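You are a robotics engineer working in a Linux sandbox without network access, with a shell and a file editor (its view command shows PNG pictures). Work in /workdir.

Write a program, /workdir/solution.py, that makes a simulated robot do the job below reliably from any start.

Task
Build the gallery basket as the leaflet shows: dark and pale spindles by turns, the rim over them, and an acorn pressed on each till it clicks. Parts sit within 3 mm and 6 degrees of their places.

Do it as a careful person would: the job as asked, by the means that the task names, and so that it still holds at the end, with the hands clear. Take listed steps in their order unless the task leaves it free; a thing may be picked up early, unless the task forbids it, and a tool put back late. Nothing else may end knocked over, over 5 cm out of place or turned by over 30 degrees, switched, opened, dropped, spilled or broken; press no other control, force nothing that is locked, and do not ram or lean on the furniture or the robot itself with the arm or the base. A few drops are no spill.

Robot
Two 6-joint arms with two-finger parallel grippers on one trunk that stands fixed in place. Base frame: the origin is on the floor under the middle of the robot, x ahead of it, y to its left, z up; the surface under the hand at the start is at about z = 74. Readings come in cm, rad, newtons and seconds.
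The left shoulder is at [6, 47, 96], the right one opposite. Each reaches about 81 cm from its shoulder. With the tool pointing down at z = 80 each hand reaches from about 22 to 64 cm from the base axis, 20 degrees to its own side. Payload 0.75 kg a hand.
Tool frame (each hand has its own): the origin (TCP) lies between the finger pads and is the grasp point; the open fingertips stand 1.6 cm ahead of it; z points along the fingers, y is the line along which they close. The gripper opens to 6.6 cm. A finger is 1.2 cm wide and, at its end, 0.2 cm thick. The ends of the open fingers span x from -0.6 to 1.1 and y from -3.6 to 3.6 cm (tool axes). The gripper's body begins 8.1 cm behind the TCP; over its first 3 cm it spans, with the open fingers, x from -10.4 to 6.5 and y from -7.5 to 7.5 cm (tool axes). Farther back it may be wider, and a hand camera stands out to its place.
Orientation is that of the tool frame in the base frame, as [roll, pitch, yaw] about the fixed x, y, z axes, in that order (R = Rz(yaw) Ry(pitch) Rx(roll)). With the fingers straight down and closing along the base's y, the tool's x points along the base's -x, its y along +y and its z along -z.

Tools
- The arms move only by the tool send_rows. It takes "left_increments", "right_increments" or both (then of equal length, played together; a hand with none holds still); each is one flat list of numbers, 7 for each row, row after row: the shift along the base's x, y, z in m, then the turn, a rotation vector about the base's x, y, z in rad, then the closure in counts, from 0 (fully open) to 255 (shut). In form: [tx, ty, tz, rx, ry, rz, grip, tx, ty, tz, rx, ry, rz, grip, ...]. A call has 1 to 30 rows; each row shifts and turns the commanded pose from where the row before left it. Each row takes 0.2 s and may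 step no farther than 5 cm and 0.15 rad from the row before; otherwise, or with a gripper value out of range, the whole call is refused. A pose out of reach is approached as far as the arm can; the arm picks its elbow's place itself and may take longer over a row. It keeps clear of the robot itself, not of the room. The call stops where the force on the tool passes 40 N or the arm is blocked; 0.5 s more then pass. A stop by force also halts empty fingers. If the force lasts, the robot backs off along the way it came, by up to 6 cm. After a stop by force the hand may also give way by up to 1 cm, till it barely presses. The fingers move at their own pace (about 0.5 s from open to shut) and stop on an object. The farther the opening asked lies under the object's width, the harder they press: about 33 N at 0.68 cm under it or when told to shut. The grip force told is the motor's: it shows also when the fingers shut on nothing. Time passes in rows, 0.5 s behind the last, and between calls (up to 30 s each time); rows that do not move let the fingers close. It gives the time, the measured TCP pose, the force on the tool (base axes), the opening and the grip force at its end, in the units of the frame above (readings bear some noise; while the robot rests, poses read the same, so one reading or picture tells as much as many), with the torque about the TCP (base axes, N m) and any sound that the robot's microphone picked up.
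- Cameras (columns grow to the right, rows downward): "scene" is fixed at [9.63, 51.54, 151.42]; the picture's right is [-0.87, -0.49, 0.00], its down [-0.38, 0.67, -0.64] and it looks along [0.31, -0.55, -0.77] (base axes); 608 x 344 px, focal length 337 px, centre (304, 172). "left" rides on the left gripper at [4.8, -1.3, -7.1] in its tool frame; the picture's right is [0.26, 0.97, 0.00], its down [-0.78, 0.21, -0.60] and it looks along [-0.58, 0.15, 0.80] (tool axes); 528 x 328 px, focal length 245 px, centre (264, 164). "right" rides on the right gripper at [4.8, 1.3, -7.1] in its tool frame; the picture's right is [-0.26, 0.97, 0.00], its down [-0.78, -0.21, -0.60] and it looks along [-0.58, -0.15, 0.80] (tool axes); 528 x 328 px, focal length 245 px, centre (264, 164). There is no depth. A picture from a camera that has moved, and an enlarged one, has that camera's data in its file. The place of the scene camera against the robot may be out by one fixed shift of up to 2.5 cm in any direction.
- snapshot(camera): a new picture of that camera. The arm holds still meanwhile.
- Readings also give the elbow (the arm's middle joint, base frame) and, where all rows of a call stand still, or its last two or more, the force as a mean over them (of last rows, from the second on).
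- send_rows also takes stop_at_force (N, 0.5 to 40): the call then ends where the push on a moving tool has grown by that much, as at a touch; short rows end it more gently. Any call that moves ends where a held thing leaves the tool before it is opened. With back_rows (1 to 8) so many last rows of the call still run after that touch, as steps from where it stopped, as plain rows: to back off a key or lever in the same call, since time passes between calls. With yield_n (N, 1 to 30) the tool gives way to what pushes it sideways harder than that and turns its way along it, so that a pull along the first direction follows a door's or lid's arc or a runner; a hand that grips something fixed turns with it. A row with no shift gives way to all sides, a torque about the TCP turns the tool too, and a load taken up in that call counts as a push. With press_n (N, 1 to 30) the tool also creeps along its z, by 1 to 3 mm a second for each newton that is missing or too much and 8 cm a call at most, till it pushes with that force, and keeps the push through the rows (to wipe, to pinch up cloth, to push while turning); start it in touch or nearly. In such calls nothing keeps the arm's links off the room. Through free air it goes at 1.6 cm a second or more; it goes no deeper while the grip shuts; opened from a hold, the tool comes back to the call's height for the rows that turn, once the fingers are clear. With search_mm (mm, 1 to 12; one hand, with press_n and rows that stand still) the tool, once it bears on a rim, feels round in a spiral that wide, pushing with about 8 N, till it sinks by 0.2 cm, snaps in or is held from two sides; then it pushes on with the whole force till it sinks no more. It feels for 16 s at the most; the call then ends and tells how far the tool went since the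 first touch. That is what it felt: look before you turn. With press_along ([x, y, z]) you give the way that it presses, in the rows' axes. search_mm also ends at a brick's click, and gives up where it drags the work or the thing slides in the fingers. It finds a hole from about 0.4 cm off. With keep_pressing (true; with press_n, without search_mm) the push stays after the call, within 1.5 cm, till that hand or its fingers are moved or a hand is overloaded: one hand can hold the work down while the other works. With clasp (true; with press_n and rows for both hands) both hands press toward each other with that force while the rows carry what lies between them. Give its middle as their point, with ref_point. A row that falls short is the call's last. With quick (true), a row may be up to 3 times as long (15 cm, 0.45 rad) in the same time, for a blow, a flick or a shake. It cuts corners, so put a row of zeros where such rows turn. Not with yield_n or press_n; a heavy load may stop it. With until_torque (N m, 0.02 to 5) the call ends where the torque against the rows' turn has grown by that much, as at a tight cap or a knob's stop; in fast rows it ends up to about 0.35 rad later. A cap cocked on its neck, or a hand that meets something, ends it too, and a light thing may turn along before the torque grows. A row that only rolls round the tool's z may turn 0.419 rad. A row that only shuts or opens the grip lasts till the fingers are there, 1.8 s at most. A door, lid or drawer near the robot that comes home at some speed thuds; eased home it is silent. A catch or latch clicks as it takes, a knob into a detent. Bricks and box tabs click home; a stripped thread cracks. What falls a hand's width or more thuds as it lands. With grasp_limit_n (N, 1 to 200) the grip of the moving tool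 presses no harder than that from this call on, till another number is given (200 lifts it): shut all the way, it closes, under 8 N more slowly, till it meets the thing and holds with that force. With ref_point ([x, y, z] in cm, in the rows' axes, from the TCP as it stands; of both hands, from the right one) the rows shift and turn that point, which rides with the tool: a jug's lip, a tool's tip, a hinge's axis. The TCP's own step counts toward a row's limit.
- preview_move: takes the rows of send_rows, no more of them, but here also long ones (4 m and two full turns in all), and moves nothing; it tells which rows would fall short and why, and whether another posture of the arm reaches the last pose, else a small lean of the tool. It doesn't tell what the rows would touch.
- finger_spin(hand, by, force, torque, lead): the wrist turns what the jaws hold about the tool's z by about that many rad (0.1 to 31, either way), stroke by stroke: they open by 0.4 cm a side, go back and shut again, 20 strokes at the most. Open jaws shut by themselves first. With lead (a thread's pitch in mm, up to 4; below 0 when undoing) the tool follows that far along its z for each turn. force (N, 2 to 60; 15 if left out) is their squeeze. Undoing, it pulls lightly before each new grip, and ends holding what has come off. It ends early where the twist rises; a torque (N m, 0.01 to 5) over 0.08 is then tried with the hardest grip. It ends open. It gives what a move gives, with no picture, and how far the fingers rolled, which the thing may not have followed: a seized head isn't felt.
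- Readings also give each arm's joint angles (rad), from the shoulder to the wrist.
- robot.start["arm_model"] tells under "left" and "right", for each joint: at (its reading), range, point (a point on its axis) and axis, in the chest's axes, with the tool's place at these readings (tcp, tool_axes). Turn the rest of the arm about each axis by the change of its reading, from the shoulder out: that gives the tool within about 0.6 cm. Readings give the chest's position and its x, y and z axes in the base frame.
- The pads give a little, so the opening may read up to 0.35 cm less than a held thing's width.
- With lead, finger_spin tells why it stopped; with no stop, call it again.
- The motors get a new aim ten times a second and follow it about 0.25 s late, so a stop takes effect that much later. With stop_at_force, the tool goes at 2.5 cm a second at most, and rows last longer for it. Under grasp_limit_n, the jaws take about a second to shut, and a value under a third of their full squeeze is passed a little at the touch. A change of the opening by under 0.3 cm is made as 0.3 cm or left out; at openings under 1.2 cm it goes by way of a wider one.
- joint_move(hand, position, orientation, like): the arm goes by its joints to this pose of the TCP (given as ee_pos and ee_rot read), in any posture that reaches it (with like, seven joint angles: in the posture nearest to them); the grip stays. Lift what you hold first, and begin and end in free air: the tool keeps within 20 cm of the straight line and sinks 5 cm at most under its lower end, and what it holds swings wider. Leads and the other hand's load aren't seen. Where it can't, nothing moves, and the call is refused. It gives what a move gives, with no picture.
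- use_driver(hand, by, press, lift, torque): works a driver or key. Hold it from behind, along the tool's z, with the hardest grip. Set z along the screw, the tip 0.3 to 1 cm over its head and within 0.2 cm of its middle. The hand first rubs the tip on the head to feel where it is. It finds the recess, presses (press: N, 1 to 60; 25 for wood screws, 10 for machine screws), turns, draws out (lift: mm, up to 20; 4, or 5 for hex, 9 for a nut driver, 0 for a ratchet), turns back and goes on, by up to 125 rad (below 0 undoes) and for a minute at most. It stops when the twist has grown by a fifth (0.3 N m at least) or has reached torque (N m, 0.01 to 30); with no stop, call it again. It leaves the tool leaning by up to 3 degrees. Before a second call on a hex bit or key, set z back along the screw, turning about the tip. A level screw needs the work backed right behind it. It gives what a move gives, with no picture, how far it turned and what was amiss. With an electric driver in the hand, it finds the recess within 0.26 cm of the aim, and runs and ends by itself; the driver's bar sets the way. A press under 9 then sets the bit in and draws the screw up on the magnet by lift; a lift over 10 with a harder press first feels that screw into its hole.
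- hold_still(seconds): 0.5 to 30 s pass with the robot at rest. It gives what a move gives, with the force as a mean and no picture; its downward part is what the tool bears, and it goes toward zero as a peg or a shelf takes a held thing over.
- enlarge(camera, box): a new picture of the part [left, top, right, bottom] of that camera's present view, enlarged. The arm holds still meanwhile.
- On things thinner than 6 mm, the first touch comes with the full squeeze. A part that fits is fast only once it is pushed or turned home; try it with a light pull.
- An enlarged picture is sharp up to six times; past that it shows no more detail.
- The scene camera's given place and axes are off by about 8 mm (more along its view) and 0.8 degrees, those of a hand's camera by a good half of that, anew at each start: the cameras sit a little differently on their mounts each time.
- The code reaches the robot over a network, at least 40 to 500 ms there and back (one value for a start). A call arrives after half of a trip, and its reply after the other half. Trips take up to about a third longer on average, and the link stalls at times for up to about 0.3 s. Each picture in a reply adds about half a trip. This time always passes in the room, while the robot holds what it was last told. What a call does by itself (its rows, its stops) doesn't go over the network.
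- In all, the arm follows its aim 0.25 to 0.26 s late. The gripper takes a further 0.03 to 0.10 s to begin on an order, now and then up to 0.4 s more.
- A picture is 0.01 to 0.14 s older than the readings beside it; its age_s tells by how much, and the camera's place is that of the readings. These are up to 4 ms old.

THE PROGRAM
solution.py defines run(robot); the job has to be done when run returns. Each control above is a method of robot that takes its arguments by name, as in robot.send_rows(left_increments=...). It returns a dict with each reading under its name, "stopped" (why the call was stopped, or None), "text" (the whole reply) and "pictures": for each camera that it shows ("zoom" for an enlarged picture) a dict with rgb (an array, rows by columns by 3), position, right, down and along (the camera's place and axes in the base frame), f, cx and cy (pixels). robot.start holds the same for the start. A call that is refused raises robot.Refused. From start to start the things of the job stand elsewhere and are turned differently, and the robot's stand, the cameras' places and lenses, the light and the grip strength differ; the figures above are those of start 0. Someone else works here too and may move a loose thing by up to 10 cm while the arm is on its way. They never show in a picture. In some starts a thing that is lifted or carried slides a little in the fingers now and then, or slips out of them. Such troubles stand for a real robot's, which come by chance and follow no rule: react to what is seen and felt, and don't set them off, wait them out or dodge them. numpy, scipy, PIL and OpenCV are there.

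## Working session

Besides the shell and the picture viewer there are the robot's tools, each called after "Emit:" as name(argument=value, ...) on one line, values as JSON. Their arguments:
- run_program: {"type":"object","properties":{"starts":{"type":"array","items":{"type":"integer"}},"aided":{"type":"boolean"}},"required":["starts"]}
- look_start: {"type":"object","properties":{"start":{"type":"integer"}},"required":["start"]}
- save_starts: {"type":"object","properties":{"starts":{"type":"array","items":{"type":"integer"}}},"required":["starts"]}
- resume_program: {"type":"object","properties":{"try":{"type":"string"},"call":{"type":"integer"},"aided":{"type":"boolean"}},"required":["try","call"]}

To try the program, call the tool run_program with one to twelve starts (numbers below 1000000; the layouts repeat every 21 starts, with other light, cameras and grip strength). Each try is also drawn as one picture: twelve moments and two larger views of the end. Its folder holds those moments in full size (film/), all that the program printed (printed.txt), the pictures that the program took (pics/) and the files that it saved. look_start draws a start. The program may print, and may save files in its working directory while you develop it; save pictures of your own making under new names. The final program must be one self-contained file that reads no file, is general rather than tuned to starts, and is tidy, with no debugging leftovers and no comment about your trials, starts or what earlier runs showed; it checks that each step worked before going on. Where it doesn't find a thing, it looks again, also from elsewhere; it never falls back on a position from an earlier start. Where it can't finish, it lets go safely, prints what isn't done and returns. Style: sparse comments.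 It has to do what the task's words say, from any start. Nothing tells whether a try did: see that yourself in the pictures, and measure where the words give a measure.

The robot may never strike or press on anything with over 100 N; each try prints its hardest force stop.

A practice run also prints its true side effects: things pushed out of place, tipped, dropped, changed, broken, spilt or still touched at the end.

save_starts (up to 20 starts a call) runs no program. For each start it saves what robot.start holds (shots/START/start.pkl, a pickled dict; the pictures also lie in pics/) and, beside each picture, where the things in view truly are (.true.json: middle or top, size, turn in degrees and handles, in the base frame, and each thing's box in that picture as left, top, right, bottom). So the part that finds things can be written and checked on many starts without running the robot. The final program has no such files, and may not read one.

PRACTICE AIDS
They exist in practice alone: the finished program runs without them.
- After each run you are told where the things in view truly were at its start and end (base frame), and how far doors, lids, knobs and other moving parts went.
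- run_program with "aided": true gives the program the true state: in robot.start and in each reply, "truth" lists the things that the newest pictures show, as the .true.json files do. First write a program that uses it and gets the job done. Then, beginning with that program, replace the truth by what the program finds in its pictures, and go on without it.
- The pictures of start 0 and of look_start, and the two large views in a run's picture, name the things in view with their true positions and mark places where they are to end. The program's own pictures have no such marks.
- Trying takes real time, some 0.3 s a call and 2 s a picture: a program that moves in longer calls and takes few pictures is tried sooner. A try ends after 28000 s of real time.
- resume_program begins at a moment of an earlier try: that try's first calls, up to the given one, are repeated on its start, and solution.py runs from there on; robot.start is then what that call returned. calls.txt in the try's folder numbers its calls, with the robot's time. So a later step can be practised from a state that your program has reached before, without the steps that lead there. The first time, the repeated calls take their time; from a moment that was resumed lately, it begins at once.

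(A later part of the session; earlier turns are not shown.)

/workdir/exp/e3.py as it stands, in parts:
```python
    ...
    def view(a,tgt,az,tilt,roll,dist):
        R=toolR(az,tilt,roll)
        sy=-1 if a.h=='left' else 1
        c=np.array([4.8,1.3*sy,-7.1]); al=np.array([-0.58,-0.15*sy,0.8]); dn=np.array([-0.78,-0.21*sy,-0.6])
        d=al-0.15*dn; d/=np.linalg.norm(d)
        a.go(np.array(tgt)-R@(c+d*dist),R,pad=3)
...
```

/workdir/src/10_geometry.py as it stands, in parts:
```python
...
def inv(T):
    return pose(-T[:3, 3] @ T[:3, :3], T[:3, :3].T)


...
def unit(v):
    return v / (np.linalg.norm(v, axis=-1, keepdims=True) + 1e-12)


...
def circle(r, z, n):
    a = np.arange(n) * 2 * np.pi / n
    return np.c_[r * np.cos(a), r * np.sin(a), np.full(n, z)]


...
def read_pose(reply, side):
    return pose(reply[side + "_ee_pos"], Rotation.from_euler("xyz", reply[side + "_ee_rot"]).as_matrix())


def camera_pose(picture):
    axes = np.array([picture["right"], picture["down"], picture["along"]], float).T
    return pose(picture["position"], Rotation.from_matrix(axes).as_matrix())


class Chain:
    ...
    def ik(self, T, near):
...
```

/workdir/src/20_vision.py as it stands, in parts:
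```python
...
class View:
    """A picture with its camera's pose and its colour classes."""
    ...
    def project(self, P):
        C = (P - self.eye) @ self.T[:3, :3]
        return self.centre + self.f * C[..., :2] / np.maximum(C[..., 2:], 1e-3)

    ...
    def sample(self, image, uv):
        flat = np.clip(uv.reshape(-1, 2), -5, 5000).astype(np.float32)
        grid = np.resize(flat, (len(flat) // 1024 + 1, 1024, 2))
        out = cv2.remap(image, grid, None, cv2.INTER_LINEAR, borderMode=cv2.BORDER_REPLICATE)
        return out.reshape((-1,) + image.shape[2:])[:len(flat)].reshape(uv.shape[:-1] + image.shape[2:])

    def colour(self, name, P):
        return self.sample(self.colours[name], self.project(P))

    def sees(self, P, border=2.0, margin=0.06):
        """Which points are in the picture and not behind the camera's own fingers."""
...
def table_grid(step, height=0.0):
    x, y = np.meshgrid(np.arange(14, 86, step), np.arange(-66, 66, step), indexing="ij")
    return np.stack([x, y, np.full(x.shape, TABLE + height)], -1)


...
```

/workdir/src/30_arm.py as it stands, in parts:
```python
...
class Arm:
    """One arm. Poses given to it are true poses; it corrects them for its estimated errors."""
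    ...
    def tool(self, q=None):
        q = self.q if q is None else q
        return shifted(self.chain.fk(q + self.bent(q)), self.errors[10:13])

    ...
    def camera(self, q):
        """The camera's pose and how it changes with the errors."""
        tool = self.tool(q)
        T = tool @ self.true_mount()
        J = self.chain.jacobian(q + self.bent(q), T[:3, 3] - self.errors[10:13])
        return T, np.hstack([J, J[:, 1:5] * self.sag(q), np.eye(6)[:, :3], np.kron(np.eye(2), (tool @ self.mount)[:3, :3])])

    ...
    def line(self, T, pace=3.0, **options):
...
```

Emit:
run_program(starts=[0,1,2,3,4,6,7,8,9,10])

```text
start 0: the program ran to its end; ended at 90 s after 53 calls; force stops 0; side effects: none; picture: runs/011_start0/film.png
truly, at the start (base frame, cm): basket dish middle [45.2, -5.1, 74.9], turned -89.0 degrees; walnut spindle middle [59.2, -23.4, 79.6], turned 91.0 degrees; maple spindle middle [54.5, 33.0, 79.6], turned 85.0 degrees; walnut spindle middle [59.3, -28.4, 79.6], turned 91.0 degrees; maple spindle middle [54.1, 28.0, 79.6], turned 85.0 degrees; walnut spindle middle [59.4, -33.4, 79.6], turned 91.0 degrees; maple spindle middle [53.6, 23.1, 79.6], turned 85.0 degrees; walnut spindle middle [59.5, -38.4, 79.6], turned 91.0 degrees; maple spindle middle [53.2, 18.1, 79.6], turned 85.0 degrees; basket rim middle [37.6, 24.1, 74.6], turned 108.0 degrees; acorn finial middle [48.9, -34.6, 74.9], turned 158.0 degrees; acorn finial middle [41.2, -25.6, 74.9], turned -33.0 degrees; acorn finial middle [38.7, -33.4, 74.9], turned -76.0 degrees; acorn finial middle [29.6, -2.3, 74.9], turned 57.0 degrees; acorn finial middle [41.9, -38.7, 74.9], turned -132.0 degrees; acorn finial middle [51.5, -29.6, 74.9], turned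 178.0 degrees
truly, at the end (base frame, cm): basket dish middle [45.2, -5.1, 74.9], turned -89.0 degrees; walnut spindle middle [59.2, -23.4, 79.6], turned 91.0 degrees; maple spindle middle [54.5, 33.0, 79.6], turned 85.0 degrees; walnut spindle middle [59.3, -28.4, 79.6], turned 91.0 degrees; maple spindle middle [54.1, 28.0, 79.6], turned 85.0 degrees; walnut spindle middle [59.4, -33.4, 79.6], turned 91.0 degrees; maple spindle middle [53.6, 23.1, 79.6], turned 85.0 degrees; walnut spindle middle [59.5, -38.4, 79.6], turned 91.0 degrees; maple spindle middle [53.2, 18.1, 79.6], turned 85.0 degrees; basket rim middle [37.6, 24.1, 74.6], turned 108.0 degrees; acorn finial middle [48.9, -34.6, 74.9], turned 158.0 degrees; acorn finial middle [41.2, -25.6, 74.9], turned -33.0 degrees; acorn finial middle [38.7, -33.4, 74.9], turned -76.0 degrees; acorn finial middle [29.6, -2.3, 74.9], turned 57.0 degrees; acorn finial middle [41.9, -38.7, 74.9], turned -132.0 degrees; acorn finial middle [51.5, -29.6, 74.9], turned 178.0 degrees
places [[37.59, 23.92, 0.32], [45.14, -5.26, 0.01]] cost 123 24

start 1: the program ran to its end; ended at 93 s after 53 calls; force stops 0; side effects: none; picture: runs/011_start1/film.png
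truly, at the start (base frame, cm): basket dish middle [45.0, 18.4, 74.9], turned -179.0 degrees; walnut spindle middle [52.8, 1.1, 79.6], turned 98.0 degrees; maple spindle middle [61.3, 39.6, 79.6], turned 88.0 degrees; walnut spindle middle [53.5, -3.9, 79.6], turned 98.0 degrees; maple spindle middle [61.2, 34.6, 79.6], turned 88.0 degrees; walnut spindle middle [54.2, -8.8, 79.6], turned 98.0 degrees; maple spindle middle [61.1, 29.6, 79.6], turned 88.0 degrees; walnut spindle middle [55.0, -13.8, 79.6], turned 98.0 degrees; maple spindle middle [60.9, 24.6, 79.6], turned 88.0 degrees; basket rim middle [40.9, 45.0, 74.6], turned 179.0 degrees; acorn finial middle [61.3, -7.9, 74.9], turned 63.0 degrees; acorn finial middle [38.5, -10.7, 74.9], turned 124.0 degrees; acorn finial middle [67.2, -21.9, 74.9], turned 145.0 degrees; acorn finial middle [37.5, 4.9, 74.9], turned 61.0 degrees; acorn finial middle [31.4, -23.5, 74.9], turned 58.0 degrees; acorn finial middle [45.2, -12.7, 74.9], turned -127.0 degrees
truly, at the end (base frame, cm): basket dish middle [45.0, 18.4, 74.9], turned -179.0 degrees; walnut spindle middle [52.8, 1.1, 79.6], turned 98.0 degrees; maple spindle middle [61.3, 39.6, 79.6], turned 88.0 degrees; walnut spindle middle [53.5, -3.9, 79.6], turned 98.0 degrees; maple spindle middle [61.2, 34.6, 79.6], turned 88.0 degrees; walnut spindle middle [54.2, -8.8, 79.6], turned 98.0 degrees; maple spindle middle [61.1, 29.6, 79.6], turned 88.0 degrees; walnut spindle middle [55.0, -13.8, 79.6], turned 98.0 degrees; maple spindle middle [60.9, 24.6, 79.6], turned 88.0 degrees; basket rim middle [40.9, 45.0, 74.6], turned 179.0 degrees; acorn finial middle [61.3, -7.9, 74.9], turned 63.0 degrees; acorn finial middle [38.5, -10.7, 74.9], turned 124.0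 degrees; acorn finial middle [67.2, -21.9, 74.9], turned 145.0 degrees; acorn finial middle [37.5, 4.9, 74.9], turned 61.0 degrees; acorn finial middle [31.4, -23.5, 74.9], turned 58.0 degrees; acorn finial middle [45.2, -12.7, 74.9], turned -127.0 degrees
places [[41.32, 44.59, -0.03], [45.29, 18.0, 0.01]] cost 112 20

start 2: the program ran to its end; ended at 116 s after 55 calls; force stops 0; side effects: none; picture: runs/011_start2/film.png
truly, at the start (base frame, cm): basket dish middle [49.6, -3.7, 74.9], turned -91.0 degrees; walnut spindle middle [56.1, -19.0, 79.6], turned 94.0 degrees; maple spindle middle [60.6, 29.7, 79.6], turned 71.0 degrees; walnut spindle middle [56.5, -24.0, 79.6], turned 94.0 degrees; maple spindle middle [59.0, 25.0, 79.6], turned 71.0 degrees; walnut spindle middle [56.9, -28.9, 79.6], turned 94.0 degrees; maple spindle middle [57.3, 20.3, 79.6], turned 71.0 degrees; walnut spindle middle [57.3, -33.9, 79.6], turned 94.0 degrees; maple spindle middle [55.7, 15.6, 79.6], turned 71.0 degrees; basket rim middle [36.8, 20.2, 74.6], turned -178.0 degrees; acorn finial middle [62.6, -3.3, 74.9], turned -76.0 degrees; acorn finial middle [29.6, -13.3, 74.9], turned 46.0 degrees; acorn finial middle [48.5, -29.8, 74.9], turned -84.0 degrees; acorn finial middle [31.4, -2.0, 74.9], turned -139.0 degrees; acorn finial middle [62.9, -8.2, 74.9], turned 124.0 degrees; acorn finial middle [42.4, -16.1, 74.9], turned 51.0 degrees
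truly, at the end (base frame, cm): basket dish middle [49.6, -3.7, 74.9], turned -91.0 degrees; walnut spindle middle [56.1, -19.0, 79.6], turned 94.0 degrees; maple spindle middle [60.6, 29.7, 79.6], turned 71.0 degrees; walnut spindle middle [56.5, -24.0, 79.6], turned 94.0 degrees; maple spindle middle [59.0, 25.0, 79.6], turned 71.0 degrees; walnut spindle middle [56.9, -28.9, 79.6], turned 94.0 degrees; maple spindle middle [57.3, 20.3, 79.6], turned 71.0 degrees; walnut spindle middle [57.3, -33.9, 79.6], turned 94.0 degrees; maple spindle middle [55.7, 15.6, 79.6], turned 71.0 degrees; basket rim middle [36.8, 20.2, 74.6], turned -178.0 degrees; acorn finial middle [62.6, -3.3, 74.9], turned -76.0 degrees; acorn finial middle [29.6, -13.3, 74.9], turned 46.0 degrees; acorn finial middle [48.5, -29.8, 74.9], turned -84.0 degrees; acorn finial middle [31.4, -2.0, 74.9], turned -139.0 degrees; acorn finial middle [62.9, -8.2, 74.9], turned 124.0 degrees; acorn finial middle [42.4, -16.1, 74.9], turned 51.0 degrees
places [[36.4, 20.62, 0.04], [49.54, -3.23, -0.01]] cost 113 24

start 3: the program ran to its end; ended at 95 s after 51 calls; force stops 0; side effects: none; picture: runs/011_start3/film.png
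truly, at the start (base frame, cm): basket dish middle [42.8, 7.5, 74.9], turned -8.0 degrees; walnut spindle middle [53.8, -14.7, 79.6], turned 93.0 degrees; maple spindle middle [53.5, 38.2, 79.6], turned 118.0 degrees; walnut spindle middle [54.0, -19.7, 79.6], turned 93.0 degrees; maple spindle middle [55.9, 33.8, 79.6], turned 118.0 degrees; walnut spindle middle [54.3, -24.7, 79.6], turned 93.0 degrees; maple spindle middle [58.3, 29.4, 79.6], turned 118.0 degrees; walnut spindle middle [54.6, -29.7, 79.6], turned 93.0 degrees; maple spindle middle [60.7, 25.0, 79.6], turned 118.0 degrees; basket rim middle [36.5, 35.4, 74.6], turned -71.0 degrees; acorn finial middle [35.7, -10.3, 74.9], turned -147.0 degrees; acorn finial middle [57.7, -1.5, 74.9], turned -147.0 degrees; acorn finial middle [44.1, -17.8, 74.9], turned 175.0 degrees; acorn finial middle [36.4, -19.7, 74.9], turned -175.0 degrees; acorn finial middle [37.5, -36.8, 74.9], turned -167.0 degrees; acorn finial middle [47.6, -7.9, 74.9], turned -4.0 degrees
truly, at the end (base frame, cm): basket dish middle [42.8, 7.5, 74.9], turned -8.0 degrees; walnut spindle middle [53.8, -14.7, 79.6], turned 93.0 degrees; maple spindle middle [53.5, 38.2, 79.6], turned 118.0 degrees; walnut spindle middle [54.0, -19.7, 79.6], turned 93.0 degrees; maple spindle middle [55.9, 33.8, 79.6], turned 118.0 degrees; walnut spindle middle [54.3, -24.7, 79.6], turned 93.0 degrees; maple spindle middle [58.3, 29.4, 79.6], turned 118.0 degrees; walnut spindle middle [54.6, -29.7, 79.6], turned 93.0 degrees; maple spindle middle [60.7, 25.0, 79.6], turned 118.0 degrees; basket rim middle [36.5, 35.4, 74.6], turned -71.0 degrees; acorn finial middle [35.7, -10.3, 74.9], turned -147.0 degrees; acorn finial middle [59.5, 11.5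, 74.9], turned 114.0 degrees; acorn finial middle [57.7, -1.5, 74.9], turned -147.0 degrees; acorn finial middle [44.1, -17.8, 74.9], turned 175.0 degrees; acorn finial middle [36.4, -19.7, 74.9], turned -175.0 degrees; acorn finial middle [37.5, -36.8, 74.9], turned -167.0 degrees
places [[37.46, 35.44, 0.33], [43.53, 7.48, -0.16]] cost 152 21

start 4: the program ran to its end; ended at 107 s after 55 calls; force stops 0; side effects: none; picture: runs/011_start4/film.png
truly, at the start (base frame, cm): basket dish middle [49.0, 6.5, 74.9], turned -90.0 degrees; walnut spindle middle [60.7, -7.1, 79.6], turned 87.0 degrees; maple spindle middle [57.1, 35.9, 79.6], turned 114.0 degrees; walnut spindle middle [60.4, -12.1, 79.6], turned 87.0 degrees; maple spindle middle [59.1, 31.3, 79.6], turned 114.0 degrees; walnut spindle middle [60.2, -17.1, 79.6], turned 87.0 degrees; maple spindle middle [61.1, 26.7, 79.6], turned 114.0 degrees; walnut spindle middle [59.9, -22.1, 79.6], turned 87.0 degrees; maple spindle middle [63.1, 22.1, 79.6], turned 114.0 degrees; basket rim middle [41.3, 33.4, 74.6], turned 106.0 degrees; acorn finial middle [73.0, -24.0, 74.9], turned -78.0 degrees; acorn finial middle [64.2, 8.9, 74.9], turned 175.0 degrees; acorn finial middle [32.1, 14.6, 74.9], turned -136.0 degrees; acorn finial middle [45.2, 18.8, 74.9], turned 145.0 degrees; acorn finial middle [27.2, 14.6, 74.9], turned -171.0 degrees; acorn finial middle [35.5, -1.7, 74.9], turned -21.0 degrees
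truly, at the end (base frame, cm): basket dish middle [49.0, 6.5, 74.9], turned -90.0 degrees; walnut spindle middle [60.7, -7.1, 79.6], turned 87.0 degrees; maple spindle middle [57.1, 35.9, 79.6], turned 114.0 degrees; walnut spindle middle [60.4, -12.1, 79.6], turned 87.0 degrees; maple spindle middle [59.1, 31.3, 79.6], turned 114.0 degrees; walnut spindle middle [60.2, -17.1, 79.6], turned 87.0 degrees; maple spindle middle [61.1, 26.7, 79.6], turned 114.0 degrees; walnut spindle middle [59.9, -22.1, 79.6], turned 87.0 degrees; maple spindle middle [63.1, 22.1, 79.6], turned 114.0 degrees; basket rim middle [41.3, 33.4, 74.6], turned 106.0 degrees; acorn finial middle [73.0, -24.0, 74.9], turned -78.0 degrees; acorn finial middle [64.2, 8.9, 74.9], turned 175.0 degrees; acorn finial middle [32.1, 14.6, 74.9], turned -136.0 degrees; acorn finial middle [45.2, 18.8, 74.9], turned 145.0 degrees; acorn finial middle [27.2, 14.6, 74.9], turned -171.0 degrees; acorn finial middle [35.5, -1.7, 74.9], turned -21.0 degrees
places [[41.42, 33.66, 0.29], [49.32, 6.85, 0.01]] cost 109 22

start 6: the program ran to its end; ended at 89 s after 51 calls; force stops 0; side effects: none; picture: runs/011_start6/film.png
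truly, at the start (base frame, cm): basket dish middle [37.7, 12.3, 74.9], turned 177.0 degrees; walnut spindle middle [51.8, -5.7, 79.6], turned 90.0 degrees; maple spindle middle [54.0, 37.5, 79.6], turned 93.0 degrees; walnut spindle middle [51.8, -10.7, 79.6], turned 90.0 degrees; maple spindle middle [54.3, 32.5, 79.6], turned 93.0 degrees; walnut spindle middle [51.9, -15.7, 79.6], turned 90.0 degrees; maple spindle middle [54.5, 27.5, 79.6], turned 93.0 degrees; walnut spindle middle [51.9, -20.7, 79.6], turned 90.0 degrees; maple spindle middle [54.8, 22.5, 79.6], turned 93.0 degrees; basket rim middle [36.9, 35.0, 74.6], turned 75.0 degrees; acorn finial middle [56.5, 9.3, 74.9], turned -81.0 degrees; acorn finial middle [59.0, 0.2, 74.9], turned 10.0 degrees; acorn finial middle [35.6, -8.9, 74.9], turned 162.0 degrees; acorn finial middle [31.0, -19.9, 74.9], turned -75.0 degrees; acorn finial middle [27.8, -33.9, 74.9], turned 139.0 degrees; acorn finial middle [42.9, -8.5, 74.9], turned 52.0 degrees
truly, at the end (base frame, cm): basket dish middle [37.7, 12.3, 74.9], turned 177.0 degrees; walnut spindle middle [51.8, -5.7, 79.6], turned 90.0 degrees; walnut spindle middle [51.8, -10.7, 79.6], turned 90.0 degrees; maple spindle middle [54.3, 32.5, 79.6], turned 93.0 degrees; walnut spindle middle [51.9, -15.7, 79.6], turned 90.0 degrees; maple spindle middle [54.5, 27.5, 79.6], turned 93.0 degrees; walnut spindle middle [51.9, -20.7, 79.6], turned 90.0 degrees; maple spindle middle [54.8, 22.5, 79.6], turned 93.0 degrees; basket rim middle [36.9, 35.0, 74.6], turned 75.0 degrees; acorn finial middle [56.5, 9.3, 74.9], turned -81.0 degrees; acorn finial middle [59.0, 0.2, 74.9], turned 10.0 degrees; acorn finial middle [35.6, -8.9, 74.9], turned 162.0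 degrees; acorn finial middle [31.0, -19.9, 74.9], turned -75.0 degrees; acorn finial middle [27.8, -33.9, 74.9], turned 139.0 degrees; acorn finial middle [42.9, -8.5, 74.9], turned 52.0 degrees; acorn finial middle [28.5, -11.8, 74.9], turned -92.0 degrees
places [[37.1, 34.91, -0.27], [37.69, 12.23, -0.07]] cost 153 18

start 7: the program ran to its end; ended at 102 s after 55 calls; force stops 0; side effects: none; picture: runs/011_start7/film.png
truly, at the start (base frame, cm): basket dish middle [41.8, 7.4, 74.9], turned -96.0 degrees; walnut spindle middle [56.8, -1.1, 79.6], turned 90.0 degrees; maple spindle middle [55.0, 37.7, 79.6], turned 87.0 degrees; walnut spindle middle [56.7, -6.1, 79.6], turned 90.0 degrees; maple spindle middle [54.8, 32.7, 79.6], turned 87.0 degrees; walnut spindle middle [56.7, -11.1, 79.6], turned 90.0 degrees; maple spindle middle [54.5, 27.7, 79.6], turned 87.0 degrees; walnut spindle middle [56.6, -16.1, 79.6], turned 90.0 degrees; maple spindle middle [54.2, 22.7, 79.6], turned 87.0 degrees; basket rim middle [30.0, 34.8, 74.6], turned 58.0 degrees; acorn finial middle [41.4, -29.2, 74.9], turned -58.0 degrees; acorn finial middle [46.9, -13.6, 74.9], turned -163.0 degrees; acorn finial middle [49.9, -23.0, 74.9], turned 37.0 degrees; acorn finial middle [34.6, -7.2, 74.9], turned 82.0 degrees; acorn finial middle [26.9, -12.8, 74.9], turned -172.0 degrees; acorn finial middle [29.1, -5.9, 74.9], turned 37.0 degrees
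truly, at the end (base frame, cm): basket dish middle [41.8, 7.4, 74.9], turned -96.0 degrees; walnut spindle middle [56.8, -1.1, 79.6], turned 90.0 degrees; maple spindle middle [55.0, 37.7, 79.6], turned 87.0 degrees; walnut spindle middle [56.7, -6.1, 79.6], turned 90.0 degrees; maple spindle middle [54.8, 32.7, 79.6], turned 87.0 degrees; walnut spindle middle [56.7, -11.1, 79.6], turned 90.0 degrees; maple spindle middle [54.5, 27.7, 79.6], turned 87.0 degrees; walnut spindle middle [56.6, -16.1, 79.6], turned 90.0 degrees; maple spindle middle [54.2, 22.7, 79.6], turned 87.0 degrees; basket rim middle [30.0, 34.8, 74.6], turned 58.0 degrees; acorn finial middle [41.4, -29.2, 74.9], turned -58.0 degrees; acorn finial middle [46.9, -13.6, 74.9], turned -163.0 degrees; acorn finial middle [49.9, -23.0, 74.9], turned 37.0 degrees; acorn finial middle [34.6, -7.2, 74.9], turned 82.0 degrees; acorn finial middle [26.9, -12.8, 74.9], turned -172.0 degrees; acorn finial middle [29.1, -5.9, 74.9], turned 37.0 degrees
places [[29.21, 34.94, 0.25], [41.33, 7.68, -0.09]] cost 71 20

start 8: the program ran to its end; ended at 100 s after 51 calls; force stops 0; side effects: none; picture: runs/011_start8/film.png
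truly, at the start (base frame, cm): basket dish middle [37.0, 12.1, 74.9], turned 2.0 degrees; walnut spindle middle [58.4, 1.0, 79.6], turned 91.0 degrees; maple spindle middle [56.9, 43.3, 79.6], turned 79.0 degrees; walnut spindle middle [58.4, -4.0, 79.6], turned 91.0 degrees; maple spindle middle [55.9, 38.4, 79.6], turned 79.0 degrees; walnut spindle middle [58.5, -9.0, 79.6], turned 91.0 degrees; maple spindle middle [55.0, 33.5, 79.6], turned 79.0 degrees; walnut spindle middle [58.6, -14.0, 79.6], turned 91.0 degrees; maple spindle middle [54.0, 28.6, 79.6], turned 79.0 degrees; basket rim middle [36.9, 39.2, 74.6], turned -82.0 degrees; acorn finial middle [50.5, 8.2, 74.9], turned 114.0 degrees; acorn finial middle [43.9, -17.9, 74.9], turned 90.0 degrees; acorn finial middle [37.1, -1.2, 74.9], turned 24.0 degrees; acorn finial middle [51.9, -15.2, 74.9], turned 146.0 degrees; acorn finial middle [41.3, -11.9, 74.9], turned -71.0 degrees; acorn finial middle [47.1, -9.7, 74.9], turned 74.0 degrees
truly, at the end (base frame, cm): basket dish middle [37.0, 12.1, 74.9], turned 2.0 degrees; walnut spindle middle [58.4, 1.0, 79.6], turned 91.0 degrees; maple spindle middle [56.9, 43.3, 79.6], turned 79.0 degrees; walnut spindle middle [58.4, -4.0, 79.6], turned 91.0 degrees; maple spindle middle [55.9, 38.4, 79.6], turned 79.0 degrees; walnut spindle middle [58.5, -9.0, 79.6], turned 91.0 degrees; maple spindle middle [55.0, 33.5, 79.6], turned 79.0 degrees; walnut spindle middle [58.6, -14.0, 79.6], turned 91.0 degrees; maple spindle middle [54.0, 28.6, 79.6], turned 79.0 degrees; basket rim middle [36.9, 39.2, 74.6], turned -82.0 degrees; acorn finial middle [50.5, 8.2, 74.9], turned 114.0 degrees; acorn finial middle [43.9, -17.9, 74.9], turned 90.0 degrees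; acorn finial middle [37.1, -1.2, 74.9], turned 24.0 degrees; acorn finial middle [51.9, -15.2, 74.9], turned 146.0 degrees; acorn finial middle [41.3, -11.9, 74.9], turned -71.0 degrees; acorn finial middle [47.1, -9.7, 74.9], turned 74.0 degrees
places [[36.48, 39.08, 0.13], [36.65, 12.07, 0.04]] cost 113 17

start 9: the program ran to its end; ended at 90 s after 53 calls; force stops 0; side effects: none; picture: runs/011_start9/film.png
truly, at the start (base frame, cm): basket dish middle [45.7, 13.8, 74.9], turned -172.0 degrees; walnut spindle middle [56.7, -5.1, 79.6], turned 83.0 degrees; maple spindle middle [57.4, 44.2, 79.6], turned 95.0 degrees; maple spindle middle [57.8, 39.2, 79.6], turned 95.0 degrees; maple spindle middle [58.3, 34.2, 79.6], turned 95.0 degrees; maple spindle middle [58.8, 29.3, 79.6], turned 95.0 degrees; basket rim middle [43.4, 38.9, 74.6], turned -96.0 degrees; acorn finial middle [44.1, -17.9, 74.9], turned -89.0 degrees; acorn finial middle [52.5, -28.7, 74.9], turned -94.0 degrees; acorn finial middle [37.7, -13.5, 74.9], turned 58.0 degrees; acorn finial middle [34.7, -32.9, 74.9], turned -109.0 degrees; acorn finial middle [59.7, -25.4, 74.9], turned 83.0 degrees; acorn finial middle [43.7, -3.2, 74.9], turned -76.0 degrees; mill spring middle [45.0, -54.5, 74.9], turned -90.0 degrees; pepper mill foot middle [55.0, -74.5, 81.9], turned -90.0 degrees; drilled spindle block middle [58.1, 36.7, 75.0], turned -85.0 degrees
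truly, at the end (base frame, cm): basket dish middle [45.7, 13.8, 74.9], turned -172.0 degrees; walnut spindle middle [56.7, -5.1, 79.6], turned 83.0 degrees; maple spindle middle [57.4, 44.2, 79.6], turned 95.0 degrees; walnut spindle middle [56.2, -10.0, 79.6], turned 83.0 degrees; maple spindle middle [57.8, 39.2, 79.6], turned 95.0 degrees; walnut spindle middle [55.6, -15.0, 79.6], turned 83.0 degrees; maple spindle middle [58.3, 34.2, 79.6], turned 95.0 degrees; walnut spindle middle [55.0, -19.9, 79.6], turned 83.0 degrees; maple spindle middle [58.8, 29.3, 79.6], turned 95.0 degrees; basket rim middle [43.4, 38.9, 74.6], turned -96.0 degrees; acorn finial middle [63.3, -3.4, 74.9], turned -57.0 degrees; acorn finial middle [44.1, -17.9, 74.9], turned -89.0 degrees; acorn finial middle [68.8, -30.9, 74.9], turned 51.0 degrees; acorn finial middle [52.5, -28.7, 74.9], turned -94.0 degrees; acorn finial middle [37.7, -13.5, 74.9], turned 58.0 degrees; acorn finial middle [34.7, -32.9, 74.9], turned -109.0 degrees
places [[42.73, 39.13, -0.11], [45.29, 14.0, 0.14]] cost 102 21

start 10: the program ran to its end; ended at 96 s after 53 calls; force stops 0; side effects: none; picture: runs/011_start10/film.png
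truly, at the start (base frame, cm): basket dish middle [53.6, 6.0, 74.9], turned -90.0 degrees; walnut spindle middle [50.8, -9.5, 79.6], turned 99.0 degrees; maple spindle middle [62.6, 39.2, 79.6], turned 85.0 degrees; walnut spindle middle [51.6, -14.5, 79.6], turned 99.0 degrees; maple spindle middle [62.2, 34.2, 79.6], turned 85.0 degrees; walnut spindle middle [52.4, -19.4, 79.6], turned 99.0 degrees; maple spindle middle [61.8, 29.3, 79.6], turned 85.0 degrees; walnut spindle middle [53.2, -24.3, 79.6], turned 99.0 degrees; maple spindle middle [61.4, 24.3, 79.6], turned 85.0 degrees; basket rim middle [43.9, 36.3, 74.6], turned 168.0 degrees; acorn finial middle [66.6, 12.4, 74.9], turned 158.0 degrees; acorn finial middle [47.7, -32.9, 74.9], turned -33.0 degrees; acorn finial middle [67.0, -32.7, 74.9], turned 32.0 degrees; acorn finial middle [38.5, 10.4, 74.9], turned 156.0 degrees; acorn finial middle [40.6, -11.6, 74.9], turned 145.0 degrees; acorn finial middle [44.5, -18.8, 74.9], turned 133.0 degrees
truly, at the end (base frame, cm): basket dish middle [53.6, 6.0, 74.9], turned -90.0 degrees; walnut spindle middle [50.8, -9.5, 79.6], turned 99.0 degrees; maple spindle middle [62.6, 39.2, 79.6], turned 85.0 degrees; walnut spindle middle [51.6, -14.5, 79.6], turned 99.0 degrees; maple spindle middle [62.2, 34.2, 79.6], turned 85.0 degrees; walnut spindle middle [52.4, -19.4, 79.6], turned 99.0 degrees; maple spindle middle [61.8, 29.3, 79.6], turned 85.0 degrees; walnut spindle middle [53.2, -24.3, 79.6], turned 99.0 degrees; maple spindle middle [61.4, 24.3, 79.6], turned 85.0 degrees; basket rim middle [43.9, 36.3, 74.6], turned 168.0 degrees; acorn finial middle [66.6, 12.4, 74.9], turned 158.0 degrees; acorn finial middle [47.7, -32.9, 74.9], turned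 -33.0 degrees; acorn finial middle [67.0, -32.7, 74.9], turned 32.0 degrees; acorn finial middle [38.5, 10.4, 74.9], turned 156.0 degrees; acorn finial middle [40.6, -11.6, 74.9], turned 145.0 degrees; acorn finial middle [44.5, -18.8, 74.9], turned 133.0 degrees
places [[43.88, 35.85, -0.21], [53.43, 5.44, -0.01]] cost 130 20
```

```bash
cd /workdir && cat > exp/off.py <<'EOF'
import glob, pickle, sys, os, json
_src = ''.join(open(f).read() for f in sorted(glob.glob('/workdir/src/*.py')))
exec(compile(_src, 'src', 'exec'))
np.set_printoptions(precision=2, suppress=True, linewidth=220)
def log(*a): print(*a)
class Fake:
    def __init__(self, start): self.start = start
def load(run, only=None):
    start, rec = pickle.load(open(run + '/rec.pkl', 'rb'))
    arms = {s: Arm(Fake(start), s) for s in ('left', 'right')}
    if os.path.exists(run + '/errors.pkl'):
        for a, e in zip(arms.values(), pickle.load(open(run + '/errors.pkl', 'rb'))): a.errors = e
    views = []
    for i, (name, kw, r) in enumerate(rec):
        for s, a in arms.items():
            if s + '_ee_pos' in r:
                a.reply = r; a.q = a.chain.ik(read_pose(r, s), a.q)
        if name in ('snapshot', 'enlarge') and kw['camera'] != 'scene' and (only is None or i + 1 in only):
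            a = arms[kw['camera']]
            p = dict(list(r['pictures'].values())[0]); p['rgb'] = cv2.imdecode(p['rgb'], 1)
            q = a.chain.ik(camera_pose(p) @ inv(a.mount), a.q)
            v = View(p, a.camera(q)[0], a.tool(q), a.opening); v.arm, v.q, v.call, v.zoom = a, q, i + 1, name == 'enlarge'
            views.append(v)
    return start, rec, arms, views
def save(name, rgb): cv2.imwrite('/workdir/tmp/' + name, np.clip(rgb, 0, 255).astype(np.uint8)[..., ::-1])
def grid_of(ims, cols):
    h = max(i.shape[0] for i in ims); w = max(i.shape[1] for i in ims)
    out = np.zeros((h * ((len(ims) + cols - 1) // cols), w * cols, 3), np.float32)
    for k, im in enumerate(ims): out[k // cols * h:k // cols * h + im.shape[0], k % cols * w:k % cols * w + im.shape[1]] = im
    return out
def draw(view, P, colour=(255, 255, 0), im=None, k=1, r=1):
    if im is None: im = cv2.resize(view.rgb, None, fx=k, fy=k, interpolation=cv2.INTER_CUBIC)
    for u, v in (view.project(P) + 0.5) * k - 0.5:
        if abs(u) < 5000 and abs(v) < 5000: cv2.circle(im, (int(round(u)), int(round(v))), r - 1, colour, -1)
    return im
EOF
cat > exp/m1.py <<'EOF'
exec(open('/workdir/exp/off.py').read())
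ims = []
for run in sys.argv[1:]:
    start, rec, arms, views = load(run)
    g = table_grid(0.25, 0.5)
    best = np.zeros(g.shape[:2]); out = np.zeros(g.shape, np.float32)
    for v in views:
        s = v.sees(g, margin=0.25) & (((g - v.eye) @ v.T[:3, 2]) > 5)
        w = s * unit(v.eye - g)[..., 2] * (1 - v.colour('finger', g) * 0.5)
        take = w > best
        out[take] = v.sample(v.rgb, v.project(g))[take]; best[take] = w[take]
    out = np.ascontiguousarray(out[::-1, ::-1])
    for x in range(20, 86, 10): cv2.line(out, (0, int((86 - x) * 4)), (6, int((86 - x) * 4)), (255, 255, 0)); cv2.putText(out, str(x), (6, int((86 - x) * 4) + 4), 0, 0.35, (255, 255, 0))
    for y in range(-60, 61, 20): cv2.putText(out, '|%d' % y, (int((66 - y) * 4), 283), 0, 0.35, (255, 255, 0))
    cv2.putText(out, run.split('_')[-1], (40, 14), 0, 0.5, (255, 0, 0))
    ims.append(out)
save('a.png', grid_of(ims, 3))
EOF
time python3 exp/m1.py runs/011_start*; grep -c skip runs/011_start*/log.txt | tr '\n' ' '
```

```text
runs/011_start0/log.txt:5 runs/011_start1/log.txt:5 runs/011_start10/log.txt:5 runs/011_start2/log.txt:4 runs/011_start3/log.txt:6 runs/011_start4/log.txt:4 runs/011_start6/log.txt:6 runs/011_start7/log.txt:4 runs/011_start8/log.txt:6 runs/011_start9/log.txt:5 
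real	0m22.960s
user	0m38.211s
sys	0m0.662s
```

View /workdir/tmp/a.png

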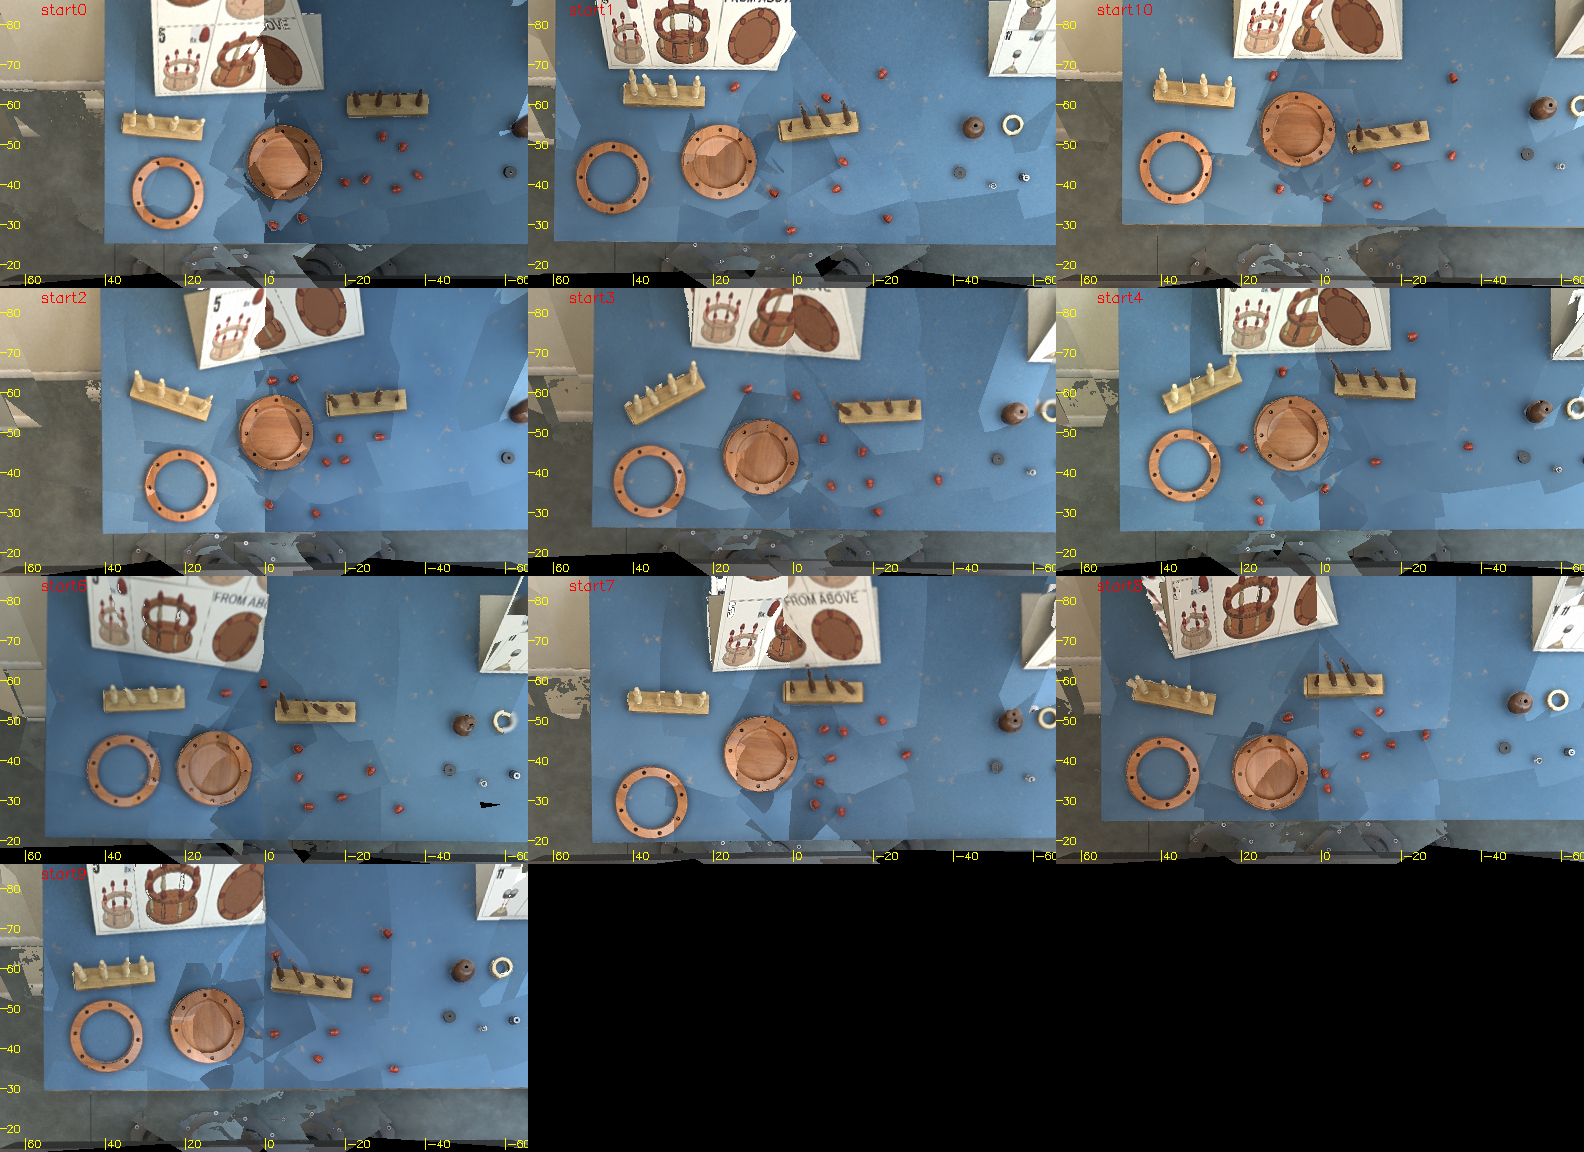

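```bash
cd /workdir && cat runs/011_start0/log.txt | head -40; tail -3 runs/011_start0/calls.txt | cut -c1-300; python3 - <<'EOF'
import pickle
L=pickle.load(open('/workdir/runs/008_start5/log.pkl','rb'))
for i,e in enumerate(L):
    if isinstance(e,dict) and 'pic' in e: print(i,e.get('tag'), list(e.keys()))
EOF
ls runs/008_start5/pics | grep png | tr '\n' ' '
```

```text
[6] left rim 0.33 share 0.96 n 149 [37.26 25.06 74.21] 0 dcost 0.5
[8] left rim 0.44 share 0.96 n 196 [37.57 24.43 74.  ] 0 dcost 2.9
[12] left rim 0.60 share 0.98 n 213 [37.78 24.11 74.02] 0 dcost 1.3
[14] left dish 0.99 share 1.00 n 214 [44.93 -5.38 73.58] 1 dcost 4.9
[14] left rim 0.89 share 0.98 n 299 [37.38 23.86 73.99] 0 dcost 1.4
[16] left dish 0.83 share 0.95 n 188 [45.09 -5.36 73.57] 1 dcost 12.6
[16] left rim 0.38 share 0.98 n 162 [37.64 23.95 73.36] 0 dcost 8.3
[18] left dish 0.74 share 0.99 n 210 [45.09 -5.35 73.88] 1 dcost 5.6
[25] right dish 0.35 share 0.99 n 134 [46.84 -4.1  74.49] 1 dcost 3.4
[27] right dish 0.65 share 0.97 n 171 [45.07 -5.55 74.27] 1 dcost 3.0
[29] right dish 0.99 share 1.00 n 216 [45.45 -5.03 74.06] 1 dcost 2.3
[29] right rim 0.34 share 0.74 n 108 [38.14 24.79 73.3 ] 0 dcost 0.0
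[31] right dish 0.79 share 0.98 n 188 [45.27 -5.1  74.15] 1 dcost 3.5
[31] right rim 0.96 share 0.97 n 263 [37.6  23.95 74.44] 0 dcost 10.3
[33] right dish 0.64 share 0.99 n 172 [45.01 -5.21 74.04] 1 dcost 3.6
[33] right rim 0.41 share 0.95 n 141 [37.48 24.   73.98] 0 dcost 2.0
[35] right dish 0.74 share 0.90 n 345 [45.28 -5.27 74.  ] 1 dcost 3.5
[35] skip
[35] skip
[35] skip
[37] right dish 0.66 share 0.94 n 374 [45.   -5.27 73.93] 1 dcost 7.8
[39] right dish 0.57 share 0.92 n 311 [45.03 -5.3  74.06] 1 dcost 9.0
[41] right dish 0.62 share 0.94 n 354 [45.08 -5.2  73.99] 1 dcost 2.2
[44] left dish 0.55 share 0.69 n 279 [45.35 -5.1  73.9 ] 1 dcost 1.5
[46] left dish 0.74 share 0.77 n 299 [45.65 -5.53 74.09] 1 dcost 21.0
[46] skip
[46] skip
[48] left dish 0.81 share 0.91 n 366 [45.14 -5.25 73.95] 1 dcost 1.5
[50] left dish 0.66 share 0.94 n 324 [45.11 -5.29 74.  ] 1 dcost 1.8
[52] left dish 0.72 share 0.92 n 375 [45.13 -5.26 73.97] 1 dcost 9.0
[53] left err [ 0.22 -0.55  0.25 -1.13  0.29 -0.31  0.14 -0.38 -0.07  0.27] [ 0.    0.   -0.45 -0.3   0.05  0.3 ] [-0.17 -0.01  0.02]
[53] right err [ 0.34  0.5   0.02 -1.52  0.13 -4.28 -0.21  0.23  0.05  0.09] [-0.   -0.    0.38  0.19 -0.12  0.18] [0.08 0.23 0.05]
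51 85.1 s send_rows
52 85.2 s enlarge
53 89.8 s send_rows
2 picsp ['tag', 'h', 'cam', 'pic', 'truth', 'r']
3 picsp ['tag', 'h', 'cam', 'pic', 'truth', 'r']
4 picsp ['tag', 'h', 'cam', 'pic', 'truth', 'r']
5 picdish ['tag', 'h', 'cam', 'pic', 'truth', 'r']
6 picrim ['tag', 'h', 'cam', 'pic', 'truth', 'r']
8 picctx ['tag', 'h', 'cam', 'pic', 'truth', 'r']
9 picsp ['tag', 'h', 'cam', 'pic', 'truth', 'r']
10 picctx ['tag', 'h', 'cam', 'pic', 'truth', 'r']
11 picsp ['tag', 'h', 'cam', 'pic', 'truth', 'r']
12 picctx ['tag', 'h', 'cam', 'pic', 'truth', 'r']
13 picsp ['tag', 'h', 'cam', 'pic', 'truth', 'r']
16 picrim ['tag', 'h', 'cam', 'pic', 'truth', 'r']
17 picctx ['tag', 'h', 'cam', 'pic', 'truth', 'r']
18 picrim ['tag', 'h', 'cam', 'pic', 'truth', 'r']
21 picctx ['tag', 'h', 'cam', 'pic', 'truth', 'r']
22 picac ['tag', 'h', 'cam', 'pic', 'truth', 'r']
25 picctx ['tag', 'h', 'cam', 'pic', 'truth', 'r']
26 picac ['tag', 'h', 'cam', 'pic', 'truth', 'r']
29 picctx ['tag', 'h', 'cam', 'pic', 'truth', 'r']
30 picac ['tag', 'h', 'cam', 'pic', 'truth', 'r']
33 picfing ['tag', 'h', 'cam', 'pic', 'truth', 'r']
35 picfing ['tag', 'h', 'cam', 'pic', 'truth', 'r']
37 picfing ['tag', 'h', 'cam', 'pic', 'truth', 'r']
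39 picfing ['tag', 'h', 'cam', 'pic', 'truth', 'r']
41 picfing ['tag', 'h', 'cam', 'pic', 'truth', 'r']
43 picfing ['tag', 'h', 'cam', 'pic', 'truth', 'r']
46 picgrip ['tag', 'h', 'cam', 'pic', 'truth', 'r']
48 picgrip ['tag', 'h', 'cam', 'pic', 'truth', 'r']
50 picgrip ['tag', 'h', 'cam', 'pic', 'truth', 'r']
000_left.png 000_right.png 000_scene.png 004_zoom.png 005_zoom.png 006_zoom.png 007_zoom.png 008_zoom.png 010_left.png 011_zoom.png 012_left.png 013_zoom.png 014_left.png 015_zoom.png 019_left.png 020_left.png 021_zoom.png 025_right.png 026_zoom.png 029_right.png 030_zoom.png 034_right.png 035_zoom.png 039_right.png 041_right.png 044_right.png 046_right.png 048_right.png 051_right.png 055_zoom.png 057_zoom.png 060_zoom.png 
```

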